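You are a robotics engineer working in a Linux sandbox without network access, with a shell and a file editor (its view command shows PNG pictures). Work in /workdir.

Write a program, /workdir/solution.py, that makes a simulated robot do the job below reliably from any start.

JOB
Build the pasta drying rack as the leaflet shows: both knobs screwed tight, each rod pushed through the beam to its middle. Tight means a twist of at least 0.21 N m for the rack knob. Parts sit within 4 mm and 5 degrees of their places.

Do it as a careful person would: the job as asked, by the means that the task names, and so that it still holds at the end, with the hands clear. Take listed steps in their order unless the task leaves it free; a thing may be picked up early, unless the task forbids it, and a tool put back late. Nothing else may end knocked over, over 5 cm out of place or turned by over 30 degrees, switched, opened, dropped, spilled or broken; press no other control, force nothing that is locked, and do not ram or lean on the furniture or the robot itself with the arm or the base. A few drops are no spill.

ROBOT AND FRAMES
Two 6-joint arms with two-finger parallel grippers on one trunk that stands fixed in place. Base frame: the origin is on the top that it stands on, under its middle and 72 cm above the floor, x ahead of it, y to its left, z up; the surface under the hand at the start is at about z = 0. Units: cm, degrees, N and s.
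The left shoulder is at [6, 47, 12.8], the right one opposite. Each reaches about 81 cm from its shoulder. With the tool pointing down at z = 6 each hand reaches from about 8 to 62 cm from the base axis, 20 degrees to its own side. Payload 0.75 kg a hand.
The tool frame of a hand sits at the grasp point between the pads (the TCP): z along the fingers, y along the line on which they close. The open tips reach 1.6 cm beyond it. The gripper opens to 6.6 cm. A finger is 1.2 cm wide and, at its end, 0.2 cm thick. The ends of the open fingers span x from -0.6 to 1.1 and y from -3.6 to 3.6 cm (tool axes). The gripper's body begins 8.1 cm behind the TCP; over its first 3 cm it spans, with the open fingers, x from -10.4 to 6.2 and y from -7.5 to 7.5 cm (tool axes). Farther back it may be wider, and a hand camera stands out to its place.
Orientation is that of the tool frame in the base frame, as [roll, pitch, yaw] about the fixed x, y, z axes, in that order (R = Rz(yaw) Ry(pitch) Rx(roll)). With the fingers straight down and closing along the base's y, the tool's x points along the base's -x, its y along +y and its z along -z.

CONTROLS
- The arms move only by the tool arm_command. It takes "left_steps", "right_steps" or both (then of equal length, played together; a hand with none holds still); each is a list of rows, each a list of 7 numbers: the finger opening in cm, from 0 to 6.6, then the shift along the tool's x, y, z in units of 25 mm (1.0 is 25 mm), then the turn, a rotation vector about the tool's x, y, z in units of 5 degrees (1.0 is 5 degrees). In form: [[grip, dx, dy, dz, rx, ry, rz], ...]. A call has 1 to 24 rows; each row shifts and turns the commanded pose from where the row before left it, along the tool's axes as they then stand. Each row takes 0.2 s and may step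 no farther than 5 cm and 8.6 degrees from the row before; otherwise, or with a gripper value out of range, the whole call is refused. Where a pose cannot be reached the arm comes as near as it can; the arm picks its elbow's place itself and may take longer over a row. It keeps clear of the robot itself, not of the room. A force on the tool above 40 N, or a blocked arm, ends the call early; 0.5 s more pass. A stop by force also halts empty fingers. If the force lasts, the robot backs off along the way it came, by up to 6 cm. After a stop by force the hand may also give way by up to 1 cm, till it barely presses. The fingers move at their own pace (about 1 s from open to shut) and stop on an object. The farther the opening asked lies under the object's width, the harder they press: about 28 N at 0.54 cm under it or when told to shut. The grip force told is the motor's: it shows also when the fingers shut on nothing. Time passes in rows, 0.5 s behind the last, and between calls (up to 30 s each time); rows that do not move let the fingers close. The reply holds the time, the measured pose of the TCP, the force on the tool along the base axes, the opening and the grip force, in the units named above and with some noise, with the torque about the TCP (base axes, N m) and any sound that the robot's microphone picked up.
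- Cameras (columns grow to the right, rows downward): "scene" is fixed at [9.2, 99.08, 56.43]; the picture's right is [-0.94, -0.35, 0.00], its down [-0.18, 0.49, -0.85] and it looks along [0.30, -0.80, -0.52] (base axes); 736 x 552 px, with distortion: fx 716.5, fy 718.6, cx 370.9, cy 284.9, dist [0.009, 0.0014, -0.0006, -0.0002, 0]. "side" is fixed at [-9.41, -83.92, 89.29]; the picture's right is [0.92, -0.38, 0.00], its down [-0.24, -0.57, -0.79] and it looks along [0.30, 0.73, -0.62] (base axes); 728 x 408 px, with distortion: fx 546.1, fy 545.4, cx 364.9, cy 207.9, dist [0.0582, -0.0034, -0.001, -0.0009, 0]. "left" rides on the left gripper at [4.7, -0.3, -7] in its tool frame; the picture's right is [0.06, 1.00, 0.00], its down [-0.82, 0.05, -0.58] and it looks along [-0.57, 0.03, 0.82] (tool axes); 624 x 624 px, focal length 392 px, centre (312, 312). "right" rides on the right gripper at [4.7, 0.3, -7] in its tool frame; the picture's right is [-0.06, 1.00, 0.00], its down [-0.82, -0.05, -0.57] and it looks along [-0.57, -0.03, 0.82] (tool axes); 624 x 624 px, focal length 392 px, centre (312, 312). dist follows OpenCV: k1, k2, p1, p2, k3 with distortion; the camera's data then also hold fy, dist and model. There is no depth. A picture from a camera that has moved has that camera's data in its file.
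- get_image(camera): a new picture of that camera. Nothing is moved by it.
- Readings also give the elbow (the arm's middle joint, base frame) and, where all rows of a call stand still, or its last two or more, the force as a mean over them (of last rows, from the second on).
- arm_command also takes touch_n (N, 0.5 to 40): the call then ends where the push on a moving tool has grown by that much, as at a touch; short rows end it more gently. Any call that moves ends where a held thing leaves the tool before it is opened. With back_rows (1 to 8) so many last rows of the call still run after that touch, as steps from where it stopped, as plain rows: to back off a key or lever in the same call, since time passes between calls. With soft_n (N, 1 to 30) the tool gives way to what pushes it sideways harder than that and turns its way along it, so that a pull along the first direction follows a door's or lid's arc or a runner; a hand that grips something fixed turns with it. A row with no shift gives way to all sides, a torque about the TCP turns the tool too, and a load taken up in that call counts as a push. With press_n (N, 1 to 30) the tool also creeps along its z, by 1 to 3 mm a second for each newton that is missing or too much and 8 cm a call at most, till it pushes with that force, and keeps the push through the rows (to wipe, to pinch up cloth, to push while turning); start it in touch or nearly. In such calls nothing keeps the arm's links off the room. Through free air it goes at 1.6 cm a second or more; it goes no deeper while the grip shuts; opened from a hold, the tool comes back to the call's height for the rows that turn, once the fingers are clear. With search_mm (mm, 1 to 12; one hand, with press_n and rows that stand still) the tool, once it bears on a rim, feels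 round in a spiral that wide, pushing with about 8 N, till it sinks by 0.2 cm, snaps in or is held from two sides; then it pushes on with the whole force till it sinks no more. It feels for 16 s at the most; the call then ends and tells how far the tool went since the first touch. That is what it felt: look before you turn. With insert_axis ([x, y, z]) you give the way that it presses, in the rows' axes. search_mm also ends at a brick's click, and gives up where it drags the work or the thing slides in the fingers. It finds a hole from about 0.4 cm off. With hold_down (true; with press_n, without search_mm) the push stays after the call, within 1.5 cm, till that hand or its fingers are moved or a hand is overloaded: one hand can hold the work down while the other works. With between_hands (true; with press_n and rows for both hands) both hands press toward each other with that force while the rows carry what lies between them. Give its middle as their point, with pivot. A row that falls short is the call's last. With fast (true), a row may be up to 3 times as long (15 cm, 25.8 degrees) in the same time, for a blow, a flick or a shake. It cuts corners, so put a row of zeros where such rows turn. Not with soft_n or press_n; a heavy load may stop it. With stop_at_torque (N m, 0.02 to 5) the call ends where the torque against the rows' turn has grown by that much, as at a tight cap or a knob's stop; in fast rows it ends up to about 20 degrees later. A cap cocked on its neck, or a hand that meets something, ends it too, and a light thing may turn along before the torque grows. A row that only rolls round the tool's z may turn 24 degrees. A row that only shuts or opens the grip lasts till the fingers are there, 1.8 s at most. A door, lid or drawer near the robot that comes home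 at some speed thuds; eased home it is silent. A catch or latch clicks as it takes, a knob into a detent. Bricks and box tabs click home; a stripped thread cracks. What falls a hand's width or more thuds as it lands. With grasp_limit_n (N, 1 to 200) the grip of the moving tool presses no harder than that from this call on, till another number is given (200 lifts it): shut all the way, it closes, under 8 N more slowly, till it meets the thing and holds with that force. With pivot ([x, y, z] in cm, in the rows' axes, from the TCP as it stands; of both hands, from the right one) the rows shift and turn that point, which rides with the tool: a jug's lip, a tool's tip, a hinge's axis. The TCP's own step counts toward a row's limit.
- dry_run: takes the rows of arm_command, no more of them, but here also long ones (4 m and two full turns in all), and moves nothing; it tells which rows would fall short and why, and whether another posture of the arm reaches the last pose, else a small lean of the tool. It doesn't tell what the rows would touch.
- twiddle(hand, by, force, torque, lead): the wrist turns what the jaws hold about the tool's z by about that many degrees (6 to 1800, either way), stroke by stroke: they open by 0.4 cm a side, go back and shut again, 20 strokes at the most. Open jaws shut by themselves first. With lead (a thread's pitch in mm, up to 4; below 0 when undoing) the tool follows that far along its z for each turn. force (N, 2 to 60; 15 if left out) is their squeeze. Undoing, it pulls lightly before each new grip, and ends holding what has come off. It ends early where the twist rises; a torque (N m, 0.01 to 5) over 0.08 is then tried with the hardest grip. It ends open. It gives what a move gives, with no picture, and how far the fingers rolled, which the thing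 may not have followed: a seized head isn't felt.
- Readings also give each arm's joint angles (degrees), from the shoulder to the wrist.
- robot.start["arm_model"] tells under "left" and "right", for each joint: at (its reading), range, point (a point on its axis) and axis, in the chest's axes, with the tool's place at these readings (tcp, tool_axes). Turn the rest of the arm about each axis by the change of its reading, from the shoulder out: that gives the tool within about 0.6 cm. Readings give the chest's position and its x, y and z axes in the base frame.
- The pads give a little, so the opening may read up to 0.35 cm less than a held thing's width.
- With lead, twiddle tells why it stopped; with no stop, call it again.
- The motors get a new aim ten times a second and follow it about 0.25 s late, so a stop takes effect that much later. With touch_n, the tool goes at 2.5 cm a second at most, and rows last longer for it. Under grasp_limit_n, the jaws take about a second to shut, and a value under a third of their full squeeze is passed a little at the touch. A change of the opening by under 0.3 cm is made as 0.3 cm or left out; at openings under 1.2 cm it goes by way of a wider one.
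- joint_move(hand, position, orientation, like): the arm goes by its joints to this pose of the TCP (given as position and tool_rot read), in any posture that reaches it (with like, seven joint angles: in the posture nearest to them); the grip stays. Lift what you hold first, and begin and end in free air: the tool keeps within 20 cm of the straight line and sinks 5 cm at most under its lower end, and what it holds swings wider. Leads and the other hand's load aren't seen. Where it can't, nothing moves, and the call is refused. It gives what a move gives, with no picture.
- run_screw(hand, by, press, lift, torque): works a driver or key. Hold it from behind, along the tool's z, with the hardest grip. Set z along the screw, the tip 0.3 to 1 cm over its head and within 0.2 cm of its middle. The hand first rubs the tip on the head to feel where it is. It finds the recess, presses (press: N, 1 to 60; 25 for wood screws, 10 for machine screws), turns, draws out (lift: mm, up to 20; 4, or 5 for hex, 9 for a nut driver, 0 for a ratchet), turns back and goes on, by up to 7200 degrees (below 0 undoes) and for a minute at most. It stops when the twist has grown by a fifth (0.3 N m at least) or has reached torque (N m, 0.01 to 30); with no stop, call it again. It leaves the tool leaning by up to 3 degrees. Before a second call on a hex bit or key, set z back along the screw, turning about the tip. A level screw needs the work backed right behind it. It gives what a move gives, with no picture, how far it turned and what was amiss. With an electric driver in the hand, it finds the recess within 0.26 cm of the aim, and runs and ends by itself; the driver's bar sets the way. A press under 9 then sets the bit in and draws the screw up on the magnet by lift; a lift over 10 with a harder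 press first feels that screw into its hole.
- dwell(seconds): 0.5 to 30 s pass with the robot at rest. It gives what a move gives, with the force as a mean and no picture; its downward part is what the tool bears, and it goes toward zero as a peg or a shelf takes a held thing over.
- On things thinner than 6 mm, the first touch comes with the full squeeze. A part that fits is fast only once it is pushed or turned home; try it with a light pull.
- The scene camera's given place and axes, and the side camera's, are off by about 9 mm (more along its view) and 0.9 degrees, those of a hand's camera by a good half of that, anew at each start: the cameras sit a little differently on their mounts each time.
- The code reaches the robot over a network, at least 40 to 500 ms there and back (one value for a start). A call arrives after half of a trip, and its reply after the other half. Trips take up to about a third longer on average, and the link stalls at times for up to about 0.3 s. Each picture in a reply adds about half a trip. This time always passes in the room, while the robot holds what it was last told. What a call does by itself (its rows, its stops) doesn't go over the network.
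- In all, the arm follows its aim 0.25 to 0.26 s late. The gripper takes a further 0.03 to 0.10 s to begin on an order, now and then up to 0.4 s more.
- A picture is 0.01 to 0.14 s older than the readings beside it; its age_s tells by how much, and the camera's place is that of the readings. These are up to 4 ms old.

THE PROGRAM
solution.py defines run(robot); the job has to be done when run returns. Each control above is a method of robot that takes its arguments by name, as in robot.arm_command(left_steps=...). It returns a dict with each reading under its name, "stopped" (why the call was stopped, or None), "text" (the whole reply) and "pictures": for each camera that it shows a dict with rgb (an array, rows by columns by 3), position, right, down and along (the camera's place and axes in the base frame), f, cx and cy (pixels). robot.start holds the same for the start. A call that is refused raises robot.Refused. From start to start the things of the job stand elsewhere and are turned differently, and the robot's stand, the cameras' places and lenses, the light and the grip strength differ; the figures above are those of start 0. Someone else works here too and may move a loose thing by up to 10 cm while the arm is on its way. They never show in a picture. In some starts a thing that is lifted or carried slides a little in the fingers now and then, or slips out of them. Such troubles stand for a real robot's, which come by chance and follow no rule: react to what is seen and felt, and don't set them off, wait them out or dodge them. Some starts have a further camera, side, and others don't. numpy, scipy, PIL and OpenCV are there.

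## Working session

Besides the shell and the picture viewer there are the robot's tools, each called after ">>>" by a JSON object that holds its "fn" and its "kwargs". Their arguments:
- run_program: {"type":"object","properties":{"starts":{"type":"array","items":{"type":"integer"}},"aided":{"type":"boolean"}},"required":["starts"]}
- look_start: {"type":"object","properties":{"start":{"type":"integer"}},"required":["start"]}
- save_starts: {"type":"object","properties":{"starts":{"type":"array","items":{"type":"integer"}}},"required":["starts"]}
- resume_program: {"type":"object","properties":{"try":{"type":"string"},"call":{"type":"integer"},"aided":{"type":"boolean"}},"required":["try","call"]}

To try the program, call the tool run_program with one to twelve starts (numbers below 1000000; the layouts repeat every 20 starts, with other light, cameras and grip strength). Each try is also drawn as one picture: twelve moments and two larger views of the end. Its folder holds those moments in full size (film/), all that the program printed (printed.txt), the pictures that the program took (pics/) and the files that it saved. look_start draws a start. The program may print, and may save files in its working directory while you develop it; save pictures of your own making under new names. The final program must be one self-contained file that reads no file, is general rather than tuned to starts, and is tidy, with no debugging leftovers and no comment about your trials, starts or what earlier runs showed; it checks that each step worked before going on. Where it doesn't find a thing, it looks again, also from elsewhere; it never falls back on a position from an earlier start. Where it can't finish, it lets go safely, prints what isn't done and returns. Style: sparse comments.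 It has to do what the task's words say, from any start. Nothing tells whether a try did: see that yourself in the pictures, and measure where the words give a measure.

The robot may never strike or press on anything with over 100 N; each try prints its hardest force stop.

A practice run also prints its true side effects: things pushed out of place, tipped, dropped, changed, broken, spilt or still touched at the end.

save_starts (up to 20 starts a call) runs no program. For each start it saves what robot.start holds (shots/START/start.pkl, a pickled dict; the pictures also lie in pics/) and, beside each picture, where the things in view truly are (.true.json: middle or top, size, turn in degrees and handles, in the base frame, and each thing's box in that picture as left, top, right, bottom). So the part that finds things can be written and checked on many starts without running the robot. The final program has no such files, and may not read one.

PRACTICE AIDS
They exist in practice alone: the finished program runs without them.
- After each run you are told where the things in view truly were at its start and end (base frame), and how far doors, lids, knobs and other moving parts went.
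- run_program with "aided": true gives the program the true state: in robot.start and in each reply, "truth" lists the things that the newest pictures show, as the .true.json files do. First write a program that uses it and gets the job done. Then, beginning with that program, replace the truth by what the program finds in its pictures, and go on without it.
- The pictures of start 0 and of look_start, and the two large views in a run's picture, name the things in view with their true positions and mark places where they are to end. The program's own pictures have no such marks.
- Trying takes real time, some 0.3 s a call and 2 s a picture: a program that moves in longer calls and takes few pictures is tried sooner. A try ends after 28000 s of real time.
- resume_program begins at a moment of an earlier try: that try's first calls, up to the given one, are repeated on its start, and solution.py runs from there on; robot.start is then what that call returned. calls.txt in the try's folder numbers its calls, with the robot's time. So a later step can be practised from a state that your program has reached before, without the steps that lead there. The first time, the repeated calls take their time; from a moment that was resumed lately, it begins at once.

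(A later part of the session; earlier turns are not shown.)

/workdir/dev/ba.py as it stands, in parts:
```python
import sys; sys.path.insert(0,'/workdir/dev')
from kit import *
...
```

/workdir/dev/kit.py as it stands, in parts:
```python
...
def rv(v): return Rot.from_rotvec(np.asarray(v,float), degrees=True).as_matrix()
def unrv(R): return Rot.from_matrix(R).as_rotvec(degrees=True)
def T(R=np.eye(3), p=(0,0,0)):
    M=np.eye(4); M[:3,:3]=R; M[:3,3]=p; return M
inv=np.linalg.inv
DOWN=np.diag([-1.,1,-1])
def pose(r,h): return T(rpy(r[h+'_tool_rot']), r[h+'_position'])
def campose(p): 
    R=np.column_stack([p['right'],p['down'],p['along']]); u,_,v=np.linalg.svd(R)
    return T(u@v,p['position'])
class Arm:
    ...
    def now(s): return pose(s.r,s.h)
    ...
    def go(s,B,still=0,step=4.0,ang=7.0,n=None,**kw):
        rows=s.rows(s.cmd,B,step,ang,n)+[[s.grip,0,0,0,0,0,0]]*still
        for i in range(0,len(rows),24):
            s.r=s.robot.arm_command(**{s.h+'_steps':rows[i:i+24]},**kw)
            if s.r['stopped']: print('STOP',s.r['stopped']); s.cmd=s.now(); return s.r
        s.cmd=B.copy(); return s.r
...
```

View /workdir/pics/a.png

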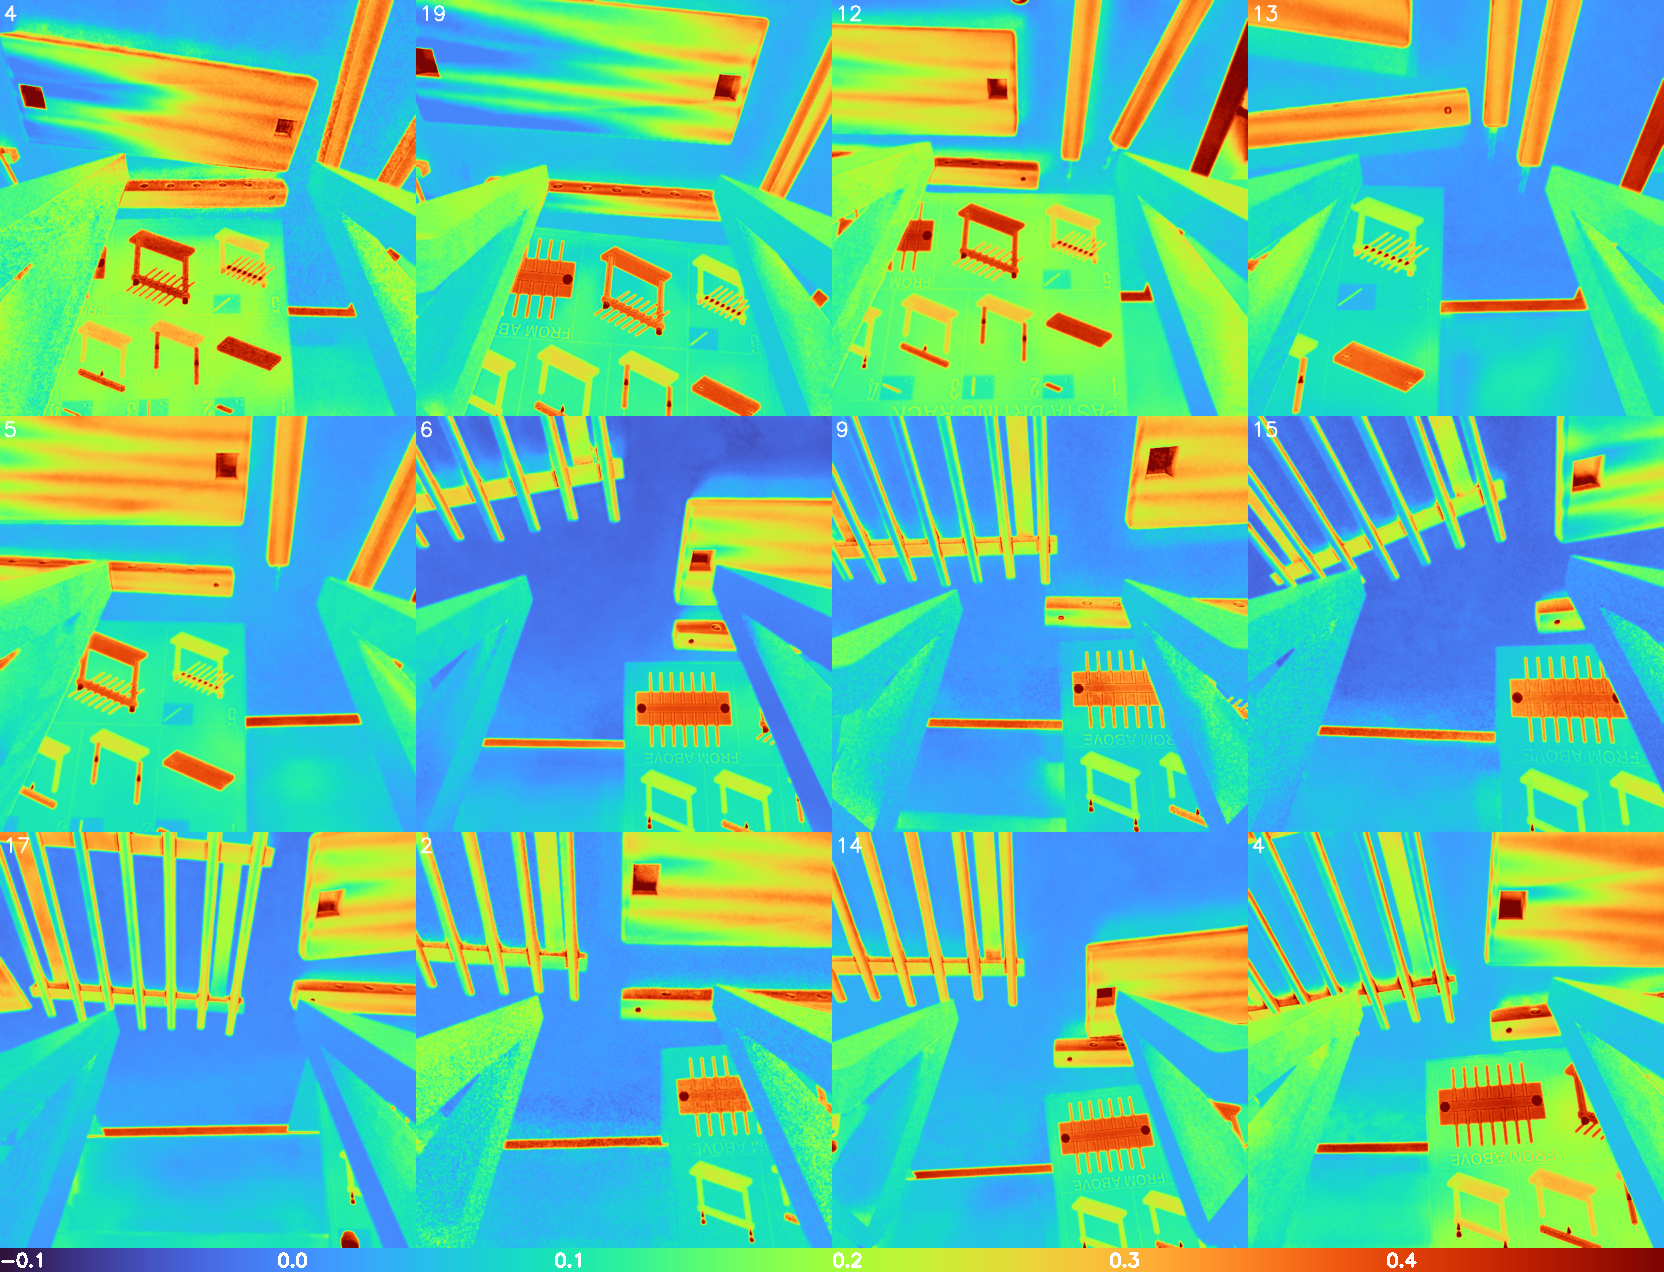

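```bash
cd /workdir; cat > dev/vis.py <<'EOF'
import sys; sys.path.insert(0,'/workdir/dev')
from kit import *
E3=np.eye(3)
def unit(v): return v/np.linalg.norm(v,axis=-1,keepdims=True)
def xf(M,P): return P@M[:3,:3].T+M[:3,3]
OUT,DARK=0,1
def edge(a,b,r,n1,n2,kind=OUT,step=0.4):
    a,b=np.array(a,float),np.array(b,float); n=max(3,int(np.linalg.norm(b-a)/step))
    P=a+np.outer((np.arange(n)+.5)/n,b-a)
    return np.hstack([P,np.tile(np.r_[unit(b-a),n1,n2,r,kind],(n,1))])
def box(size,r,c=(0,0,0),step=0.4):
    h=np.array(size)/2-r; out=[]
    for k in range(3):
        i,j=(k+1)%3,(k+2)%3
        for s in(-1,1):
            for t in(-1,1):
                m=np.array(c)+s*h[i]*E3[i]+t*h[j]*E3[j]
                out.append(edge(m-h[k]*E3[k],m+h[k]*E3[k],r,s*E3[i],t*E3[j],step=step if h[k]>3 else step/2))
    return np.vstack(out)
def socket(c,w,r):
    out=[]
    for n,t in[(E3[0],E3[1]),(-E3[0],E3[1]),(E3[1],E3[0]),(-E3[1],E3[0])]:
        m=np.array(c)-n*(w/2+r)-E3[2]*r
        out.append(edge(m-t*w*.42,m+t*w*.42,r,E3[2],n,DARK,0.15))
    return np.vstack(out)
def ring(c,axis,rad,kind,n=16,sign=-1):
    axis=np.array(axis,float); u=unit(np.cross(axis,[.3,.5,.8])); v=np.cross(axis,u)
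    a=np.arange(n)*2*np.pi/n; d=np.outer(np.cos(a),u)+np.outer(np.sin(a),v)
    return np.hstack([c+rad*d,np.cross(axis,d),np.tile(axis,(n,1)),sign*d,np.tile([0,kind],(n,1))])
def contour(S,eye):
    P,t,n1,n2,r,kind=S[:,:3],S[:,3:6],S[:,6:9],S[:,9:12],S[:,12],S[:,13]
    v=unit(eye-P); m=unit(np.cross(t,v))
    hole=(kind==2)
    m*=np.sign((m*np.where(hole[:,None],n2,n1+n2)).sum(1))[:,None]
    ok=np.where(hole,(v*n1).sum(1)>0.7,((m*n1).sum(1)>-0.01)&((m*n2).sum(1)>-0.01))
    ok&=(kind!=DARK)|(((v*n1).sum(1)>0.3)&((v*n2).sum(1)<-0.1))
    return P+r[:,None]*m,m,ok
class View:
    def __init__(s,p,free=None):
        s.rgb=p['rgb']; s.C0=campose(p); s.C=s.C0.copy(); s.f=p['f']; s.c=np.array([p['cx'],p['cy']])-0.5
        f=cv2.GaussianBlur(s.rgb.astype(np.float32),(0,0),0.7)
        s.lum=f.mean(2); s.rb=f[...,0]-f[...,2]; ch=s.rb/(f[...,0]+f[...,2]+20)
        s.wood=np.clip((ch-0.06)/0.16,0,1)
        s.free=free if free is not None else np.ones(s.lum.shape,np.uint8)
    def px(s,Pc): return s.f*Pc[:,:2]/np.maximum(Pc[:,2:],0.5)+s.c
    def proj(s,P): return s.px(xf(inv(s.C),P))
def at(im,u): 
    u=u.astype(np.float32); return cv2.remap(im,u[...,0],u[...,1],cv2.INTER_LINEAR,borderMode=cv2.BORDER_CONSTANT)
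def search(view,u,n,kind,reach):
    s=np.arange(-reach-3,reach+3.01,0.5); U=u[:,None]+n[:,None]*s[None,:,None]
    tn=n[:,None,::-1]*[1,-1]
    def prof(im): return (at(im,U)+at(im,U+tn)+at(im,U-tn))/3
    def d(p,k=2): 
        o=np.zeros_like(p); o[:,k:-k]=p[:,:-2*k]-p[:,2*k:]; return o
    free=at(view.free.astype(np.float32),U)>0.99
    lum=prof(view.lum)
    a=np.where(kind[:,None]==OUT,d(prof(view.wood),3),d(np.log(lum+20),3)*1.5)
    b=np.where(kind[:,None]==OUT,d(prof(view.rb)),d(lum))
    ok=np.zeros_like(free); ok[:,6:-6]=free[:,:-12]&free[:,12:]&free[:,6:-6]
    sc=a*ok*np.exp(-0.5*(s/(reach*0.8))**2); k=sc.argmax(1); i=np.arange(len(u))
    good=(a[i,k]>0.2)&ok[i,k]&ok[:,len(s)//2]
    near=np.abs(np.arange(len(s))[None]-k[:,None])<=3
    k=np.clip(np.where(near,b,-1e9).argmax(1),1,len(s)-2)
    l,c,r=b[i,k-1],b[i,k],b[i,k+1]; den=l-2*c+r
    good&=(c>=l)&(c>=r)&(den<0)
    return s[k]+0.25*(l-r)/np.where(den<0,den,-1),good
def measure(view,S,M,reach):
    A=inv(view.C)@M
    P,m,ok=contour(S,inv(A)[:3,3]); Pc=xf(A,P)
    u=view.px(Pc); ok&=(Pc[:,2]>2)&(u>3).all(1)&(u<620).all(1)
    idx=np.nonzero(ok)[0]
    if not len(idx): return idx,np.zeros((0,2)),np.zeros((0,2))
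    u=u[idx]; t=unit(view.px(xf(A,P[idx]+0.01*S[idx,3:6]))-u); n=t[:,::-1]*[1,-1]
    n*=np.sign(((view.px(xf(A,P[idx]+0.01*m[idx]))-u)*n).sum(1))[:,None]
    d,good=search(view,u,n,S[idx,13],reach)
    return idx[good],(u+n*d[:,None])[good],n[good]
def dT(x): return T(rv(x[3:]),x[:3])
EOF
cat > dev/t2.py <<'EOF'
from vis import *
from scipy.optimize import least_squares
log=pickle.load(open('runs/003_start0/log.pkl','rb'))
Cba,X=pickle.load(open('dev/ba.pkl','rb'))
mask=np.zeros((624,624),np.uint8);cv2.fillPoly(mask,[np.array([(0,0),(624,0),(624,300),(420,228),(408,270),(505,624),(10,624),(175,258),(168,210),(0,260)])],1)
V=[View(l[1]['pictures']['left'],mask) for l in log]
for v,c in zip(V,Cba): v.C=c.copy()
dims=dict(rb=.3,sy=14,sw=2.3,rs=.2,rm=.2,hy=14,hr=.35,hc=.1,pitch=3.4,rr=.55,rc=.1,rp=.15,pl=22.0)
def shapes(d):
    base=np.vstack([box([11,32,2.6],.3)]+[socket([0,s*d['sy'],1.3],d['sw'],d['rs']) for s in(-1,1)]); base[:,12]=np.where(base[:,13]==0,.3,base[:,12])
    def rbox(size,r0,r):
        b=box(size,r0); b[:,:3]+=(b[:,6:9]+b[:,9:12])*(r0-r); b[:,12]=r; return b
    base=np.vstack([rbox([11,32,2.6],.3,d['rb'])]+[socket([0,s*d['sy'],1.3],2.3,.2) for s in(-1,1)])
    k=base[:,13]==1; base[k,:3]-=base[k,9:12]*((d['sw']-2.3)/2+d['rs']-.2)+base[k,6:9]*(d['rs']-.2); base[k,12]=d['rs']
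    beam=np.vstack([rbox([2.8,32,2.8],.2,d['rm'])]+[ring(np.array([0,s*d['hy'],1.4-d['hc']]),E3[2],d['hr'],2) for s in(-1,1)]+[ring(np.array([-1.4+d['rc'],k*d['pitch'],0]),-E3[0],d['rr'],2) for k in range(-3,4)])
    post=rbox([22,2.2,2.2],.15,d['rp']); post[:,0]*=d['pl']/22
    return [base,beam,post,post]
def P(x,y,z,yaw): return T(rv([0,0,yaw]),[x,y,z])
M=[P(34.4,22.9,1.3,7),P(48.3,23.4,1.4,-1),P(35.2,44.5,1.1,-3)@T(p=[-1.95,0,0]),P(39.4,53.5,1.1,-18)@T(p=[-1.95,0,0])]
def fitcam(v,S,reaches,which=range(4)):
    for reach in reaches:
        ms=[(k,*measure(v,S[k],M[k],reach)) for k in which]
        def res(x):
            C=v.C@dT(x); o=[]
            for k,idx,u,n in ms:
                A=inv(C)@M[k]; Pp,_,_=contour(S[k][idx],inv(A)[:3,3]); o.append(((v.px(xf(A,Pp))-u)*n).sum(1))
            return np.r_[np.concatenate(o),x*0.1]
        r=least_squares(res,np.zeros(6),loss='cauchy',f_scale=max(.4,reach/6)); v.C=v.C@dT(r.x)
    return np.median(np.abs(r.fun)),len(r.fun)
S=shapes(dims)
fitcam(V[0],S,[30,30,20,10,5,3]); G=V[0].C@inv(Cba[0])
for i,v in enumerate(V):
    if i: v.C=G@Cba[i]
    q=fitcam(v,S,[30,20,10,5,3] if i>17 else [15,10,5,3])
keys=list(dims); use=[i for i in range(26) if i not in(23,)]
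for it in range(4):
    S=shapes(dims); ms=[(i,k,*measure(V[i],S[k],M[k],3)) for i in use for k in range(4)]
    def unpack(x):
        d={k:dims[k]+x[j] for j,k in enumerate(keys)}; o=len(keys)
        Mm=[M[0]]+[M[k]@dT(np.array([x[o+3*k-3],x[o+3*k-2],0,0,0,x[o+3*k-1]])) for k in(1,2,3)]; o+=9
        return d,Mm,[V[i].C@dT(x[o+6*i:o+6*i+6]) for i in range(26)]
    def res(x):
        d,Mm,C=unpack(x); S=shapes(d); o=[]
        for i,k,idx,u,n in ms:
            A=inv(C[i])@Mm[k]; Pp,_,_=contour(S[k][idx],inv(A)[:3,3]); o.append(((V[i].px(xf(A,Pp))-u)*n).sum(1))
        return np.r_[np.concatenate(o),x*0.1]
    r=least_squares(res,np.zeros(len(keys)+9+156),loss='cauchy',f_scale=.3,max_nfev=8)
    dims,M,C=unpack(r.x)
    for v,c in zip(V,C): v.C=c
    print(np.median(np.abs(r.fun)),{k:round(float(v),3) for k,v in dims.items()})
pickle.dump(([v.C for v in V],M,dims),open('dev/fit.pkl','wb'))
for i in use:
    v=V[i]; tool=pose(log[i][0],'left'); true=v.C@inv(v.C0)@tool
    D=inv(tool)@true
    print(i,'world dp',np.round(true[:3,3]-tool[:3,3],2),'dR',np.round(unrv(true[:3,:3]@tool[:3,:3].T),2),' tool dp',np.round(D[:3,3],2),np.round(unrv(D[:3,:3]),2))
ims=[]
for i in (0,12,18,20,21,24):
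    v=V[i]; im=v.rgb[:,:,::-1].copy()
    for k in range(4):
        A=inv(v.C)@M[k]; Pp,_,ok=contour(S[k],inv(A)[:3,3])
        for u in v.px(xf(A,Pp[ok])): cv2.circle(im,tuple(int(a) for a in np.clip(u*16,-1e5,1e5)),12,(0,255,0),-1,cv2.LINE_AA,4)
    ims.append(im)
cv2.imwrite('pics/a.png',np.vstack([np.hstack(ims[:3]),np.hstack(ims[3:])]))
EOF
time PYTHONPATH=dev python3 dev/t2.py
```

```text
Traceback (most recent call last):
  File "/workdir/dev/t2.py", line 1, in <module>
    from vis import *
  File "/workdir/dev/vis.py", line 2, in <module>
    from kit import *
  File "/workdir/dev/kit.py", line 1, in <module>
    import numpy as np, pickle, cv2
ModuleNotFoundError: No module named 'cv2'

real	0m0.243s
user	0m0.195s
sys	0m0.020s
```

```bash
cd /workdir; echo $PYTHONPATH; time python3 dev/t2.py
```

```text
0.12784296697983039 {'rb': 0.395, 'sy': 14.019, 'sw': 2.24, 'rs': 0.246, 'rm': 0.206, 'hy': 14.0, 'hr': 0.378, 'hc': 0.092, 'pitch': 3.542, 'rr': 0.509, 'rc': 0.093, 'rp': 0.16, 'pl': 22.022}
0.08049816504215422 {'rb': 0.395, 'sy': 14.002, 'sw': 2.242, 'rs': 0.229, 'rm': 0.204, 'hy': 13.984, 'hr': 0.381, 'hc': 0.066, 'pitch': 3.604, 'rr': 0.538, 'rc': 0.109, 'rp': 0.151, 'pl': 21.984}
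0.0720726426707818 {'rb': 0.395, 'sy': 14.003, 'sw': 2.249, 'rs': 0.219, 'rm': 0.203, 'hy': 13.991, 'hr': 0.384, 'hc': 0.075, 'pitch': 3.6, 'rr': 0.534, 'rc': 0.117, 'rp': 0.151, 'pl': 22.009}
0.06727145056159171 {'rb': 0.394, 'sy': 14.003, 'sw': 2.252, 'rs': 0.217, 'rm': 0.198, 'hy': 14.004, 'hr': 0.368, 'hc': 0.1, 'pitch': 3.603, 'rr': 0.535, 'rc': 0.116, 'rp': 0.149, 'pl': 22.016}
0 world dp [-0.24 -0.04  0.75] dR [-0.62 -2.42  1.86]  tool dp [ 0.25 -0.03 -0.75] [ 0.62 -2.41 -1.88]
1 world dp [-0.26 -0.02  0.75] dR [-0.59 -2.47  1.6 ]  tool dp [ 0.26 -0.02 -0.75] [ 0.57 -2.47 -1.6 ]
2 world dp [-0.07 -0.03  0.55] dR [ 0.57 -2.46  2.18]  tool dp [ 0.21 -0.03 -0.51] [ 0.02 -2.44 -2.27]
3 world dp [-0.57 -0.17  0.91] dR [-1.94 -2.12  1.02]  tool dp [ 0.32 -0.16 -1.03] [ 1.61 -2.1  -1.5 ]
4 world dp [-1.08 -0.38  0.85] dR [-3.08 -1.08 -0.16]  tool dp [ 0.5  -0.37 -1.29] [ 2.73 -1.09 -1.43]
5 world dp [-0.41 -0.15  0.75] dR [-0.7  -2.47  1.79]  tool dp [ 0.43 -0.   -0.75] [ 1.48 -2.08 -1.81]
6 world dp [-0.05  0.    0.78] dR [-0.47 -2.46  1.75]  tool dp [ 0.06 -0.01 -0.78] [-0.38 -2.46 -1.77]
7 world dp [ 0.18 -0.03  0.76] dR [-0.22 -2.55  1.9 ]  tool dp [-0.14  0.11 -0.76] [-1.61 -1.95 -1.94]
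8 world dp [-0.08  0.61  0.54] dR [ 0.59 -1.45  2.19]  tool dp [ 0.09  0.39 -0.71] [-0.59 -2.09 -1.59]
9 world dp [-0.39 -0.37  0.77] dR [-0.97 -3.03  1.32]  tool dp [ 0.39 -0.14 -0.84] [ 1.03 -2.54 -2.08]
10 world dp [-0.28 -0.08  0.76] dR [-0.64 -2.46  1.85]  tool dp [ 0.28 -0.07 -0.76] [ 0.64 -2.43 -1.88]
11 world dp [ 0.47 -0.3   0.78] dR [ 0.1  -2.61  2.03]  tool dp [-0.3   0.47 -0.78] [-2.6   0.09 -2.04]
12 world dp [0.56 0.38 0.6 ] dR [ 1.39 -1.44  2.4 ]  tool dp [ 0.16  0.56 -0.7 ] [-2.17  1.37 -1.78]
13 world dp [ 0.41 -0.75  0.78] dR [ 0.11 -2.75  2.  ]  tool dp [-0.24  0.82 -0.78] [-1.87  2.   -2.01]
14 world dp [ 0.04 -0.98  0.79] dR [-0.26 -2.86  1.82]  tool dp [ 0.05  0.98 -0.79] [-0.26  2.86 -1.82]
15 world dp [-0.38 -1.18  1.06] dR [-1.76 -2.58  0.84]  tool dp [-0.    1.17 -1.14] [-1.37  2.56 -1.41]
16 world dp [ 0.49 -0.32  0.77] dR [ 0.11 -2.6   2.03]  tool dp [-0.32  0.49 -0.78] [-2.6   0.11 -2.04]
17 world dp [-0.26 -0.06  0.77] dR [-0.61 -2.48  1.84]  tool dp [ 0.27 -0.05 -0.77] [ 0.63 -2.45 -1.87]
18 world dp [-0.06  0.3   0.85] dR [ 0.4  -2.31  1.07]  tool dp [ 0.05  0.29 -0.85] [-0.4  -2.32 -1.06]
19 world dp [0.13 0.39 0.62] dR [ 1.36 -2.33  1.16]  tool dp [ 0.03  0.39 -0.63] [-1.01 -2.32 -1.48]
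20 world dp [-0.04  0.19  0.81] dR [ 0.9  -2.37  1.15]  tool dp [ 0.05  0.19 -0.81] [-0.89 -2.37 -1.16]
21 world dp [-0.82 -0.44  0.94] dR [-1.89 -1.77 -0.49]  tool dp [ 0.25 -0.43 -1.23] [ 1.89 -1.77 -0.52]
22 world dp [0.03 0.4  0.84] dR [ 1.06 -2.16  1.  ]  tool dp [-0.03  0.39 -0.84] [-1.06 -2.16 -0.99]
24 world dp [-0.55 -0.08  0.76] dR [-1.64 -1.75  0.91]  tool dp [ 0.54 -0.08 -0.77] [ 1.63 -1.74 -0.93]
25 world dp [-2.61  1.7   1.32] dR [-3.47 -0.77 -1.66]  tool dp [ 2.26  0.2  -2.51] [ 3.07 -2.42  0.36]
real	1m22.321s
user	1m24.452s
sys	0m0.547s
```

```bash
cd /workdir; cat > dev/t3.py <<'EOF'
from vis import *
from scipy.optimize import least_squares
np.set_printoptions(suppress=True,linewidth=160)
log=pickle.load(open('runs/003_start0/log.pkl','rb'))
C,M,dims=pickle.load(open('dev/fit.pkl','rb'))
st=pickle.load(open('shots/0/start.pkl','rb')); am=st['arm_model']['left']
J=[0,1,3,4,5,6]
ax=unit(np.array(am['axis'])[J]); pt=np.array(am['point'])[J]+[0,0,12.8]; q0=np.array(am['at'])[J]
T0=T(np.array(am['tool_axes']).T,np.array(am['tcp'])+[0,0,12.8])
def fk(q):
    A=np.eye(4); S=[]
    for a,p,d in zip(ax,pt,q-q0):
        S.append((A[:3,:3]@a,xf(A,p))); R=rv(a*d); A=A@T(R,p-R@p)
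    return A@T0,S
use=[i for i in range(25) if i!=23]
D=[]
for i in use:
    r=log[i][0]; q=np.array(r['left_joint angles'])[J]; tool=pose(r,'left'); F,S=fk(q); c0=campose(log[i][1]['pictures']['left'])
    mount=inv(tool)@c0
    if i<4: print(np.round(F[:3,3]-tool[:3,3],2),np.round(unrv(F[:3,:3]@tool[:3,:3].T),2),np.round(mount[:3,3],2),np.round(unrv(mount[:3,:3]),2))
    D.append((q,S,c0,C[i],tool))
def run(nx,model,name):
    def res(x):
        o=[]
        for q,S,c0,c,tool in D:
            dq=model(x[15:],q,S,tool); A=dT(np.r_[x[12],x[13],0,0,0,x[14]])
            for (a,p),d in zip(S,dq): R=rv(a*d); A=A@T(R,p-R@p)
            E=inv(c)@A@c0@dT(x[:6]); o.append(np.r_[E[:3,3],unrv(E[:3,:3])*.4])
        return np.r_[np.ravel(o),x*0.01,x[12:15]*0.3]
    r=least_squares(res,np.zeros(15+nx)); e=r.fun[:6*len(D)].reshape(-1,6)
    print(name,'rms cm',np.round(e[:,:3].std(0),3),'deg',np.round(e[:,3:].std(0)/.4,3),'\n  mount',np.round(r.x[:6],2),np.round(r.x[12:15],2),np.round(r.x[15:],2)); return e
def grav(S,tool):
    cs=[(S[1][1]+S[2][1])/2,(S[2][1]+S[4][1])/2,(S[4][1]+tool[:3,3])/2]; ms=[1,.7,.9]; first=[1,2,4]
    return np.array([sum(m*np.dot(a,np.cross(c-p,[0,0,-1])) for m,c,f in zip(ms,cs,first) if f>=j or f==4) for j,(a,p) in enumerate(S)])/30
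run(6,lambda x,q,S,t:x,'offsets')
run(12,lambda x,q,S,t:x[:6]+x[6:]*grav(S,t),'off+grav')
e=run(18,lambda x,q,S,t:x[:6]+x[6:12]*grav(S,t)+x[12:]*np.tanh(grav(S,t)*50),'off+grav+lash')
e=run(18,lambda x,q,S,t:x[:6]+x[6:12]*grav(S,t)+x[12:]*np.radians(q-q0),'off+grav+gain')
print(np.round(e,2))
EOF
time python3 dev/t3.py
```

```text
[ 0.01 -0.02 -0.05] [ 0.06  0.04 -0.02] [ 4.73 -0.3  -6.97] [-28.03 -26.42  83.51]
[0.   0.   0.02] [ 0.04 -0.01  0.05] [ 4.73 -0.27 -6.96] [-28.05 -26.37  83.52]
[ 0.05  0.03 -0.03] [ 0.04 -0.01  0.04] [ 4.69 -0.28 -6.96] [-28.02 -26.51  83.5 ]
[-0.   -0.03  0.02] [-0.03  0.02 -0.04] [ 4.74 -0.3  -6.96] [-28.05 -26.44  83.53]
offsets rms cm [0.03  0.028 0.02 ] deg [0.057 0.056 0.041] 
  mount [ 0.37  0.42 -0.73  0.21  0.95 -1.37] [-0.36  0.07  0.3 ] [ 1.25  0.05  0.04 -1.47 -2.33  0.93]
off+grav rms cm [0.031 0.029 0.02 ] deg [0.049 0.055 0.042] 
  mount [ 0.36  0.42 -0.72  0.2   0.98 -1.42] [-0.36  0.06  0.3 ] [ 1.25  0.04  0.05 -1.47 -2.33  0.87  0.    0.   -0.01  0.32 -0.09 -0.01]
off+grav+lash rms cm [0.031 0.029 0.02 ] deg [0.047 0.056 0.042] 
  mount [ 0.37  0.42 -0.72  0.2   0.95 -1.38] [-0.36  0.06  0.3 ] [ 1.25  0.02  0.03 -1.47 -2.33  0.92 -0.    0.   -0.01  0.59 -0.39 -0.    0.    0.02  0.03 -0.03  0.02 -0.07]
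off+grav+gain rms cm [0.027 0.023 0.015] deg [0.051 0.053 0.045] 
  mount [ 0.35  0.4  -0.71  0.2   0.99 -1.45] [-0.33  0.06  0.28] [ 1.22 -0.56  0.7  -1.48 -2.34  0.88  0.    0.43 -0.47  0.99  0.15 -0.02  0.12 -0.9  -0.1   0.17 -0.09  0.03]
[[ 0.01  0.01 -0.01  0.   -0.   -0.  ]
 [-0.    0.04 -0.01  0.02  0.01  0.  ]
 [ 0.01  0.01  0.    0.01 -0.01 -0.01]
 [-0.02  0.   -0.   -0.   -0.01 -0.  ]
 [-0.   -0.03 -0.02 -0.06 -0.03 -0.03]
 [ 0.04  0.01 -0.01  0.02 -0.01 -0.  ]
 [ 0.    0.01  0.01  0.    0.01  0.  ]
 [ 0.03  0.03  0.    0.01 -0.   -0.01]
 [ 0.02 -0.01  0.04 -0.01  0.01  0.01]
 [ 0.    0.   -0.02  0.01  0.    0.  ]
 [ 0.04  0.03  0.01  0.01  0.   -0.  ]
 [ 0.   -0.01 -0.01 -0.01  0.01 -0.01]
 [ 0.03 -0.04  0.   -0.    0.   -0.04]
 [-0.03 -0.01 -0.01 -0.01  0.01  0.01]
 [ 0.03  0.01  0.02 -0.01 -0.01  0.01]
 [ 0.01  0.02  0.    0.01  0.02  0.03]
 [-0.01 -0.03 -0.03 -0.01  0.01 -0.01]
 [ 0.02  0.02  0.02  0.02  0.   -0.01]
 [-0.01 -0.03  0.03 -0.01 -0.04  0.01]
 [ 0.   -0.02  0.   -0.02 -0.05  0.03]
 [-0.02 -0.    0.    0.04 -0.01 -0.04]
 [-0.04  0.01  0.    0.01  0.04  0.02]
 [-0.08 -0.04 -0.    0.03  0.05 -0.  ]
 [-0.03  0.02 -0.01 -0.04 -0.01  0.04]]
real	0m7.686s
user	0m7.049s
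sys	0m0.151s
```

```bash
cd /workdir; cat >> dev/kit.py <<'EOF'
class Kin:
    def __init__(s,start,h):
        am=start['arm_model'][h]; J=s.J=[0,1,3,4,5,6]; ch=np.array(start['chest position'])
        s.ax=np.array(am['axis'])[J]; s.ax/=np.linalg.norm(s.ax,axis=1)[:,None]; s.pt=np.array(am['point'])[J]+ch; s.q0=np.array(am['at'])[J]
        u,_,v=np.linalg.svd(np.array(am['tool_axes']).T); s.T0=T(u@v,np.array(am['tcp'])+ch); s.lim=np.array(am['range'])[J]
    def fk(s,q,jac=False):
        A=np.eye(4); S=[]
        for a,p,d in zip(s.ax,s.pt,q-s.q0):
            S.append((A[:3,:3]@a,A[:3,:3]@p+A[:3,3])); R=rv(a*d); A=A@T(R,p-R@p)
        A=A@s.T0
        if jac: return A,np.array([np.r_[np.cross(a,A[:3,3]-p)*np.pi/180,a] for a,p in S]).T
        return A
    def ik(s,X,q):
        q=np.array(q,float)
        for i in range(30):
            A,J=s.fk(q,True); e=np.r_[X[:3,3]-A[:3,3],unrv(X[:3,:3]@A[:3,:3].T)]
            if np.abs(e).max()<1e-4: break
            d=np.linalg.solve(J.T@J+1e-5*np.eye(6),J.T@e); q+=d/max(1,np.abs(d).max()/20)
        return q
EOF
cat > solution.py <<'EOF'
import sys; sys.path.insert(0,'/workdir/dev')
from kit import *
def run(robot):
    L=Arm(robot,'left'); K=Kin(robot.start,'left'); log=[]
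    def rec(tag):
        qm=K.ik(L.now(),np.array(L.r['left_joint angles'])[K.J]); qc=K.ik(L.cmd,qm)
        log.append((tag,L.r['t'],qc,qm,L.cmd.copy(),L.now(),L.r['left_force']))
    X=T(rv([0,-30,0])@DOWN,[22,22,24])
    L.go(X,still=2); rec('go')
    for i in range(4): L.go(X); rec('zero')
    for i in range(2): L.r=robot.dwell(seconds=2); rec('dwell')
    q=K.ik(X,np.array(L.r['left_joint angles'])[K.J])
    for j in range(6):
        st=[0.1,0.1,0.15,0.25,0.25,0.25][j]
        for d in [1]*12+[-1]*16:
            q[j]+=d*st; L.go(K.fk(q)); rec(j)
    pickle.dump(log,open('log.pkl','wb'))
EOF
```

```text
(no output)
```

>>> {"fn": "run_program", "kwargs": {"starts": [0]}}

```text
start 0: the program ran to its end; ended at 164 s after 175 calls; force stops 0; side effects: none; picture: runs/004_start0/film.png
truly, at the start (base frame, cm): drying rack base middle [34.4, 22.9, 1.3], turned -83.0 degrees; drilled beam middle [48.3, 23.4, 1.4], turned -91.0 degrees; rack post middle [39.4, 53.5, 1.1], turned -108.0 degrees; rack post middle [35.2, 44.5, 1.1], turned -93.0 degrees; drying rod middle [36.2, -1.1, 1.7], turned -94.0 degrees; drying rod middle [35.2, -5.0, 1.7], turned -94.0 degrees; drying rod middle [35.4, -9.1, 1.7], turned -94.0 degrees; drying rod middle [35.5, -13.1, 1.7], turned -94.0 degrees; drying rod middle [34.5, -17.0, 1.7], turned -94.0 degrees; drying rod middle [34.4, -21.0, 1.7], turned -94.0 degrees; drying rod middle [33.5, -25.0, 1.7], turned -94.0 degrees; rack knob middle [17.8, 19.3, 1.2], turned 52.0 degrees; rack knob middle [14.2, 33.3, 1.2], turned 30.0 degrees; rod rest middle [35.0, -13.1, 1.0], turned -94.0 degrees; press barrel middle [32.0, -34.5, 4.8], turned -90.0 degrees; bronze pasta die middle [23.5, -34.0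, 0.8], turned 0.0 degrees
truly, at the end (base frame, cm): drying rack base middle [34.4, 22.9, 1.3], turned -83.0 degrees; drilled beam middle [48.3, 23.4, 1.4], turned -91.0 degrees; rack post middle [39.4, 53.5, 1.1], turned -108.0 degrees; rack post middle [35.2, 44.5, 1.1], turned -93.0 degrees; drying rod middle [36.2, -1.1, 1.7], turned -94.0 degrees; drying rod middle [35.2, -5.0, 1.7], turned -94.0 degrees; drying rod middle [35.4, -9.1, 1.7], turned -94.0 degrees; drying rod middle [35.5, -13.1, 1.7], turned -94.0 degrees; drying rod middle [34.5, -17.0, 1.7], turned -94.0 degrees; drying rod middle [34.4, -21.0, 1.7], turned -94.0 degrees; drying rod middle [33.5, -25.0, 1.7], turned -94.0 degrees; rack knob middle [17.8, 19.3, 1.2], turned 52.0 degrees; rack knob middle [14.2, 33.3, 1.2], turned 30.0 degrees; rod rest middle [35.0, -13.1, 1.0], turned -94.0 degrees; press barrel middle [32.0, -34.5, 4.8], turned -90.0 degrees; bronze pasta die middle [23.5, -34.0, 0.8], turned 0.0 degrees
```

```bash
cd /workdir; python3 -c "import matplotlib" ; cat > dev/plot.py <<'EOF'
import cv2, numpy as np
COL=[(200,0,0),(0,0,220),(0,150,0),(0,140,220),(180,0,180),(120,120,0),(0,0,0)]
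def panel(series,title='',w=520,h=300,x=None):
    im=np.full((h,w,3),255,np.uint8); a=np.concatenate([np.ravel(s) for s in series]); lo,hi=a.min(),a.max(); hi+=1e-6
    for v in np.linspace(lo,hi,5):
        y=int(h-15-(v-lo)/(hi-lo)*(h-45)); cv2.line(im,(45,y),(w,y),(220,220,220)); cv2.putText(im,f'{v:.2f}',(0,y+4),0,.4,(0,0,0))
    for k,s in enumerate(series):
        xs=np.arange(len(s)) if x is None else np.array(x)-x[0]
        p=np.c_[50+xs/max(xs.max(),1e-9)*(w-60),h-15-(np.array(s)-lo)/(hi-lo)*(h-45)].astype(int)
        cv2.polylines(im,[p],False,COL[k%7],1,cv2.LINE_AA)
        for u in p: cv2.circle(im,tuple(u),2,COL[k%7],-1)
    cv2.putText(im,title,(50,16),0,.5,(0,0,0)); return im
def grid(ims,n,path='/workdir/pics/a.png'):
    ims=list(ims)+[np.zeros_like(ims[0])]*(-len(ims)%n)
    cv2.imwrite(path,np.vstack([np.hstack(ims[i:i+n]) for i in range(0,len(ims),n)]))
EOF
cat > dev/t4.py <<'EOF'
from kit import *; from plot import *
np.set_printoptions(suppress=True,linewidth=160,precision=2)
log=pickle.load(open('runs/004_start0/log.pkl','rb'))
for l in log[:7]: print(l[0],l[1],l[2],l[3]-l[2],l[5][:3,3]-l[4][:3,3],l[6])
grid([panel([[l[2][j] for l in log if l[0]==j],[l[3][j] for l in log if l[0]==j]],f'joint {j+1}') for j in range(6)],3)
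EOF
python3 dev/t4.py
```

```text
go 2.3 [ 76.45 -19.22 112.63 -29.5   80.32  79.85] [ 0.65 -0.07  0.03 -0.64  0.2   0.73] [-0.11 -0.05  0.12] [-0.2, 0.1, 2.0]
zero 3.2 [ 76.45 -19.22 112.63 -29.5   80.32  79.85] [ 0.65 -0.07  0.07 -0.65  0.17  0.75] [-0.11 -0.05  0.1 ] [0.1, 0.1, 2.2]
zero 4.1 [ 76.45 -19.22 112.63 -29.5   80.32  79.85] [ 0.59 -0.04  0.05 -0.55  0.2   0.6 ] [-0.11 -0.04  0.08] [0.2, 0.2, 1.8]
zero 5.0 [ 76.45 -19.22 112.63 -29.5   80.32  79.85] [ 0.63 -0.05  0.06 -0.55  0.22  0.64] [-0.13 -0.04  0.08] [0.5, -0.9, 0.7]
zero 5.9 [ 76.45 -19.22 112.63 -29.5   80.32  79.85] [ 0.63 -0.05  0.07 -0.56  0.2   0.65] [-0.13 -0.04  0.07] [0.1, 0.3, 1.2]
dwell 8.6 [ 76.45 -19.22 112.63 -29.5   80.32  79.85] [ 0.64  0.    0.11 -0.58  0.24  0.71] [-0.13 -0.03  0.03] [0.1, 0.3, 2.0]
dwell 11.2 [ 76.45 -19.22 112.63 -29.5   80.32  79.85] [ 0.6   0.04  0.19 -0.58  0.06  0.65] [-0.11 -0.06 -0.03] [0.2, 0.6, 0.6]Traceback (most recent call last):
  File "<string>", line 1, in <module>
    import matplotlib
ModuleNotFoundError: No module named 'matplotlib'
```

View /workdir/pics/a.png

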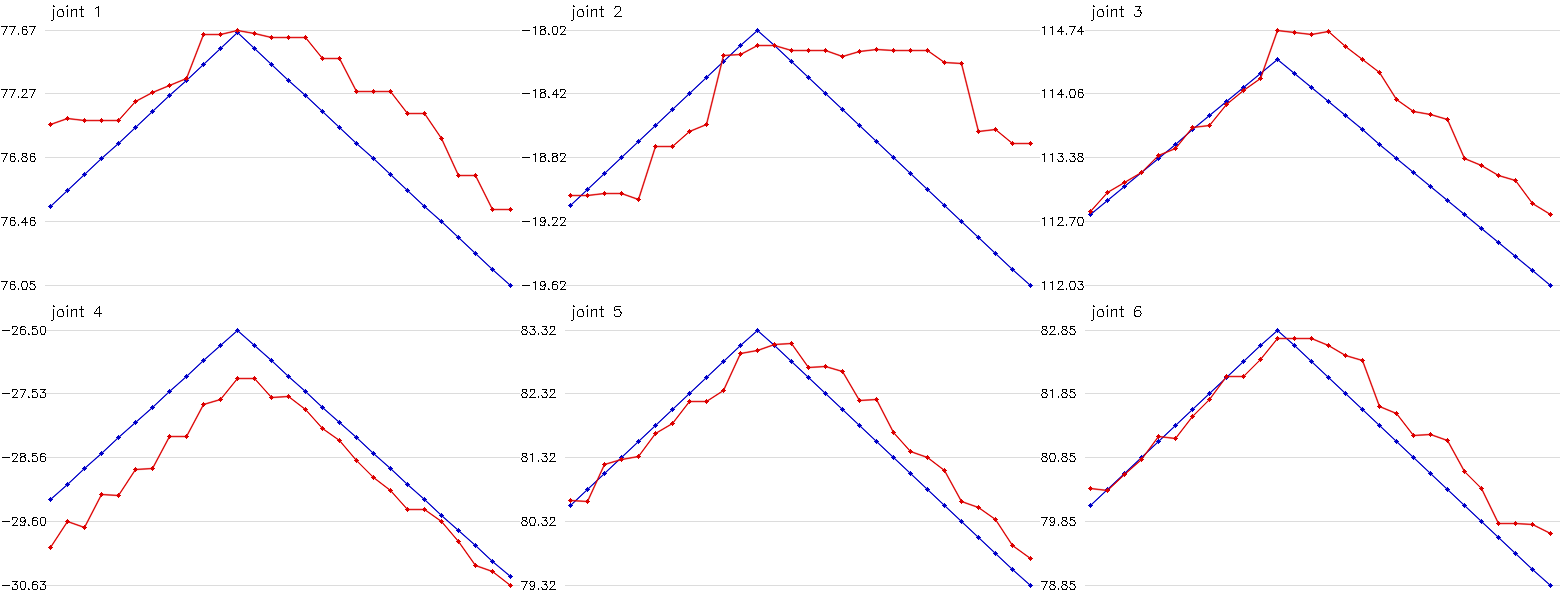

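```bash
cd /workdir; cat > dev/t4.py <<'EOF'
from kit import *; from plot import *
np.set_printoptions(suppress=True,linewidth=160,precision=2)
log=pickle.load(open('runs/004_start0/log.pkl','rb'))
L=log[7:]
ims=[panel([[l[3][j]-l[2][j] for l in L]],f'joint {j+1} meas-cmd',w=800,h=200) for j in range(6)]
ims+=[panel([[(l[5]-l[4])[k,3] for l in L] for k in range(3)],'xyz err',w=800,h=200),panel([[l[6][k] for l in L] for k in range(3)],'force',w=800,h=200)]
grid(ims,2)
EOF
python3 dev/t4.py
```

```text
(no output)
```

View /workdir/pics/a.png

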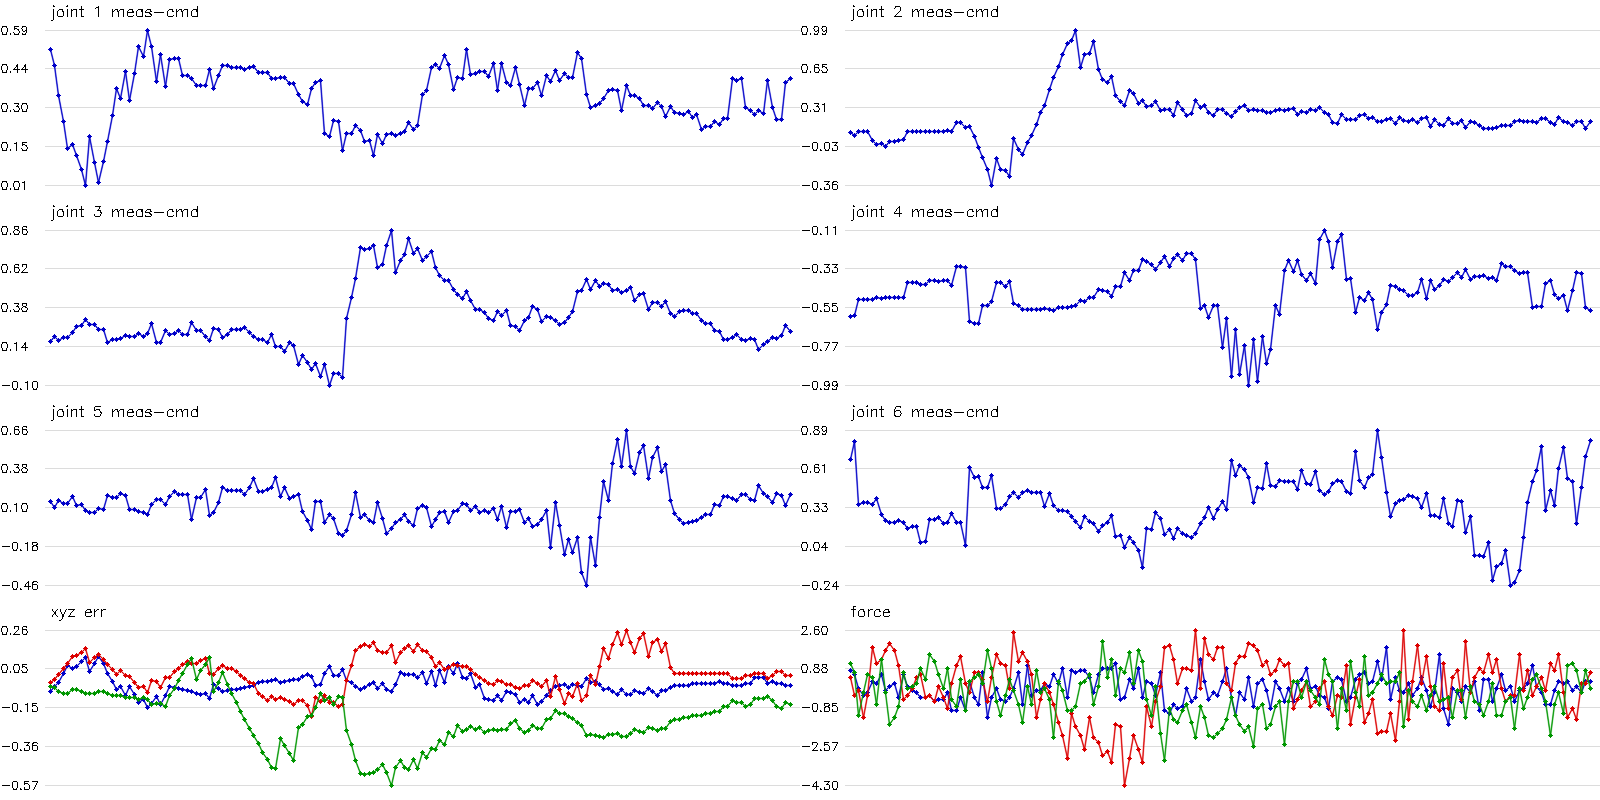

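```bash
cd /workdir; cat > solution.py <<'EOF'
import sys; sys.path.insert(0,'/workdir/dev')
from kit import *
def run(robot):
    L=Arm(robot,'left'); K=Kin(robot.start,'left'); log=[]
    R=rv([0,-30,0])@DOWN; tipl=R.T@np.array([15,0,0])
    def tip(): N=L.now(); return N[:3,:3]@tipl+N[:3,3]
    def nudge(d,n=1,still=0,w=(0,0,0)):
        L.cmd=L.now(); B=L.cmd.copy(); B[:3,3]+=d; B[:3,:3]=rv(w)@B[:3,:3]; L.go(B,n=n,still=still)
    for p in ([19,18,24],[19,36,24]):
        X=T(R,p); goal=np.array(p)+[15,0,0]
        L.cmd=L.now(); L.go(X,still=1); L.cmd=L.now(); L.go(X)
        e=[]
        for i in range(14): e.append(tip()-goal); nudge(0.7*(goal-tip()))
        log.append(('settle',np.array(e))); e=[]
        for i in range(10): e.append(tip()-goal); L.r=robot.dwell(seconds=0.5)
        log.append(('dwell',np.array(e))); e=[]
        for i in range(16):
            e.append(tip()-goal); d=0.6*(goal-tip()); d[0]=0.2; goal[0]+=0.2; nudge(d)
        log.append(('adv 2mm',np.array(e))); e=[]
        for i in range(8):
            e.append(tip()-goal); d=0.8*(goal-tip()); d[0]=1; goal[0]+=1; nudge(d,n=4)
        log.append(('adv 10mm',np.array(e)))
    pickle.dump(log,open('log.pkl','wb'))
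EOF
cat > dev/t5.py <<'EOF'
from kit import *; from plot import *
import glob
ims=[]
for f in sorted(glob.glob('runs/*/log.pkl'))[-2:]:
    ims+=[panel(list(e.T),t,w=420,h=220) for t,e in pickle.load(open(f,'rb'))]
grid(ims,4)
EOF
```

```text
(no output)
```

>>> {"fn": "run_program", "kwargs": {"starts": [0,3], "aided": true}}

```text
start 0: the program ran to its end; ended at 108 s after 100 calls; force stops 0; side effects: none; picture: runs/005_start0/film.png
truly, at the start (base frame, cm): drying rack base middle [34.4, 22.9, 1.3], turned -83.0 degrees; drilled beam middle [48.3, 23.4, 1.4], turned -91.0 degrees; rack post middle [39.4, 53.5, 1.1], turned -108.0 degrees; rack post middle [35.2, 44.5, 1.1], turned -93.0 degrees; drying rod middle [36.2, -1.1, 1.7], turned -94.0 degrees; drying rod middle [35.2, -5.0, 1.7], turned -94.0 degrees; drying rod middle [35.4, -9.1, 1.7], turned -94.0 degrees; drying rod middle [35.5, -13.1, 1.7], turned -94.0 degrees; drying rod middle [34.5, -17.0, 1.7], turned -94.0 degrees; drying rod middle [34.4, -21.0, 1.7], turned -94.0 degrees; drying rod middle [33.5, -25.0, 1.7], turned -94.0 degrees; rack knob middle [17.8, 19.3, 1.2], turned 52.0 degrees; rack knob middle [14.2, 33.3, 1.2], turned 30.0 degrees; rod rest middle [35.0, -13.1, 1.0], turned -94.0 degrees; press barrel middle [32.0, -34.5, 4.8], turned -90.0 degrees; bronze pasta die middle [23.5, -34.0, 0.8], turned 0.0 degrees
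truly, at the end (base frame, cm): drying rack base middle [34.4, 22.9, 1.3], turned -83.0 degrees; drilled beam middle [48.3, 23.4, 1.4], turned -91.0 degrees; rack post middle [39.4, 53.5, 1.1], turned -108.0 degrees; rack post middle [35.2, 44.5, 1.1], turned -93.0 degrees; drying rod middle [36.2, -1.1, 1.7], turned -94.0 degrees; drying rod middle [35.2, -5.0, 1.7], turned -94.0 degrees; drying rod middle [35.4, -9.1, 1.7], turned -94.0 degrees; drying rod middle [35.5, -13.1, 1.7], turned -94.0 degrees; drying rod middle [34.5, -17.0, 1.7], turned -94.0 degrees; drying rod middle [34.4, -21.0, 1.7], turned -94.0 degrees; drying rod middle [33.5, -25.0, 1.7], turned -94.0 degrees; rack knob middle [17.8, 19.3, 1.2], turned 52.0 degrees; rack knob middle [14.2, 33.3, 1.2], turned 30.0 degrees; rod rest middle [35.0, -13.1, 1.0], turned -94.0 degrees; press barrel middle [32.0, -34.5, 4.8], turned -90.0 degrees; bronze pasta die middle [23.5, -34.0, 0.8], turned 0.0 degrees

start 3: the program ran to its end; ended at 94 s after 100 calls; force stops 0; side effects: none; picture: runs/005_start3/film.png
truly, at the start (base frame, cm): drying rack base middle [35.4, 11.5, 1.3], turned -93.0 degrees; drilled beam middle [45.9, 9.9, 1.4], turned -86.0 degrees; rack post middle [38.2, 43.8, 1.1], turned -99.0 degrees; rack post middle [28.4, 33.2, 1.1], turned -83.0 degrees; drying rod middle [31.2, -10.4, 1.7], turned -98.0 degrees; drying rod middle [30.0, -14.3, 1.7], turned -98.0 degrees; drying rod middle [29.9, -18.3, 1.7], turned -98.0 degrees; drying rod middle [29.8, -22.3, 1.7], turned -98.0 degrees; drying rod middle [28.5, -26.2, 1.7], turned -98.0 degrees; drying rod middle [28.2, -30.2, 1.7], turned -98.0 degrees; drying rod middle [27.1, -34.1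, 1.7], turned -98.0 degrees; rack knob middle [12.1, 13.2, 1.2], turned 132.0 degrees; rack knob middle [24.7, 20.9, 1.2], turned 83.0 degrees; rod rest middle [29.3, -22.4, 1.0], turned -98.0 degrees; drying rack leaflet middle [63.3, 9.7, 11.8], turned -91.0 degrees; press barrel middle [32.0, -44.5, 4.8], turned -90.0 degrees
truly, at the end (base frame, cm): drying rack base middle [35.4, 11.5, 1.3], turned -93.0 degrees; drilled beam middle [45.9, 9.9, 1.4], turned -86.0 degrees; rack post middle [38.2, 43.8, 1.1], turned -99.0 degrees; rack post middle [28.4, 33.2, 1.1], turned -83.0 degrees; drying rod middle [31.2, -10.4, 1.7], turned -98.0 degrees; drying rod middle [30.0, -14.3, 1.7], turned -98.0 degrees; drying rod middle [29.9, -18.3, 1.7], turned -98.0 degrees; drying rod middle [29.8, -22.3, 1.7], turned -98.0 degrees; drying rod middle [28.5, -26.2, 1.7], turned -98.0 degrees; drying rod middle [28.2, -30.2, 1.7], turned -98.0 degrees; drying rod middle [27.1, -34.1, 1.7], turned -98.0 degrees; rack knob middle [12.1, 13.2, 1.2], turned 132.0 degrees; rack knob middle [24.7, 20.9, 1.2], turned 83.0 degrees; rod rest middle [29.3, -22.4, 1.0], turned -98.0 degrees; drying rack leaflet middle [63.3, 9.7, 11.8], turned -91.0 degrees; press barrel middle [32.0, -44.5, 4.8], turned -90.0 degrees
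```

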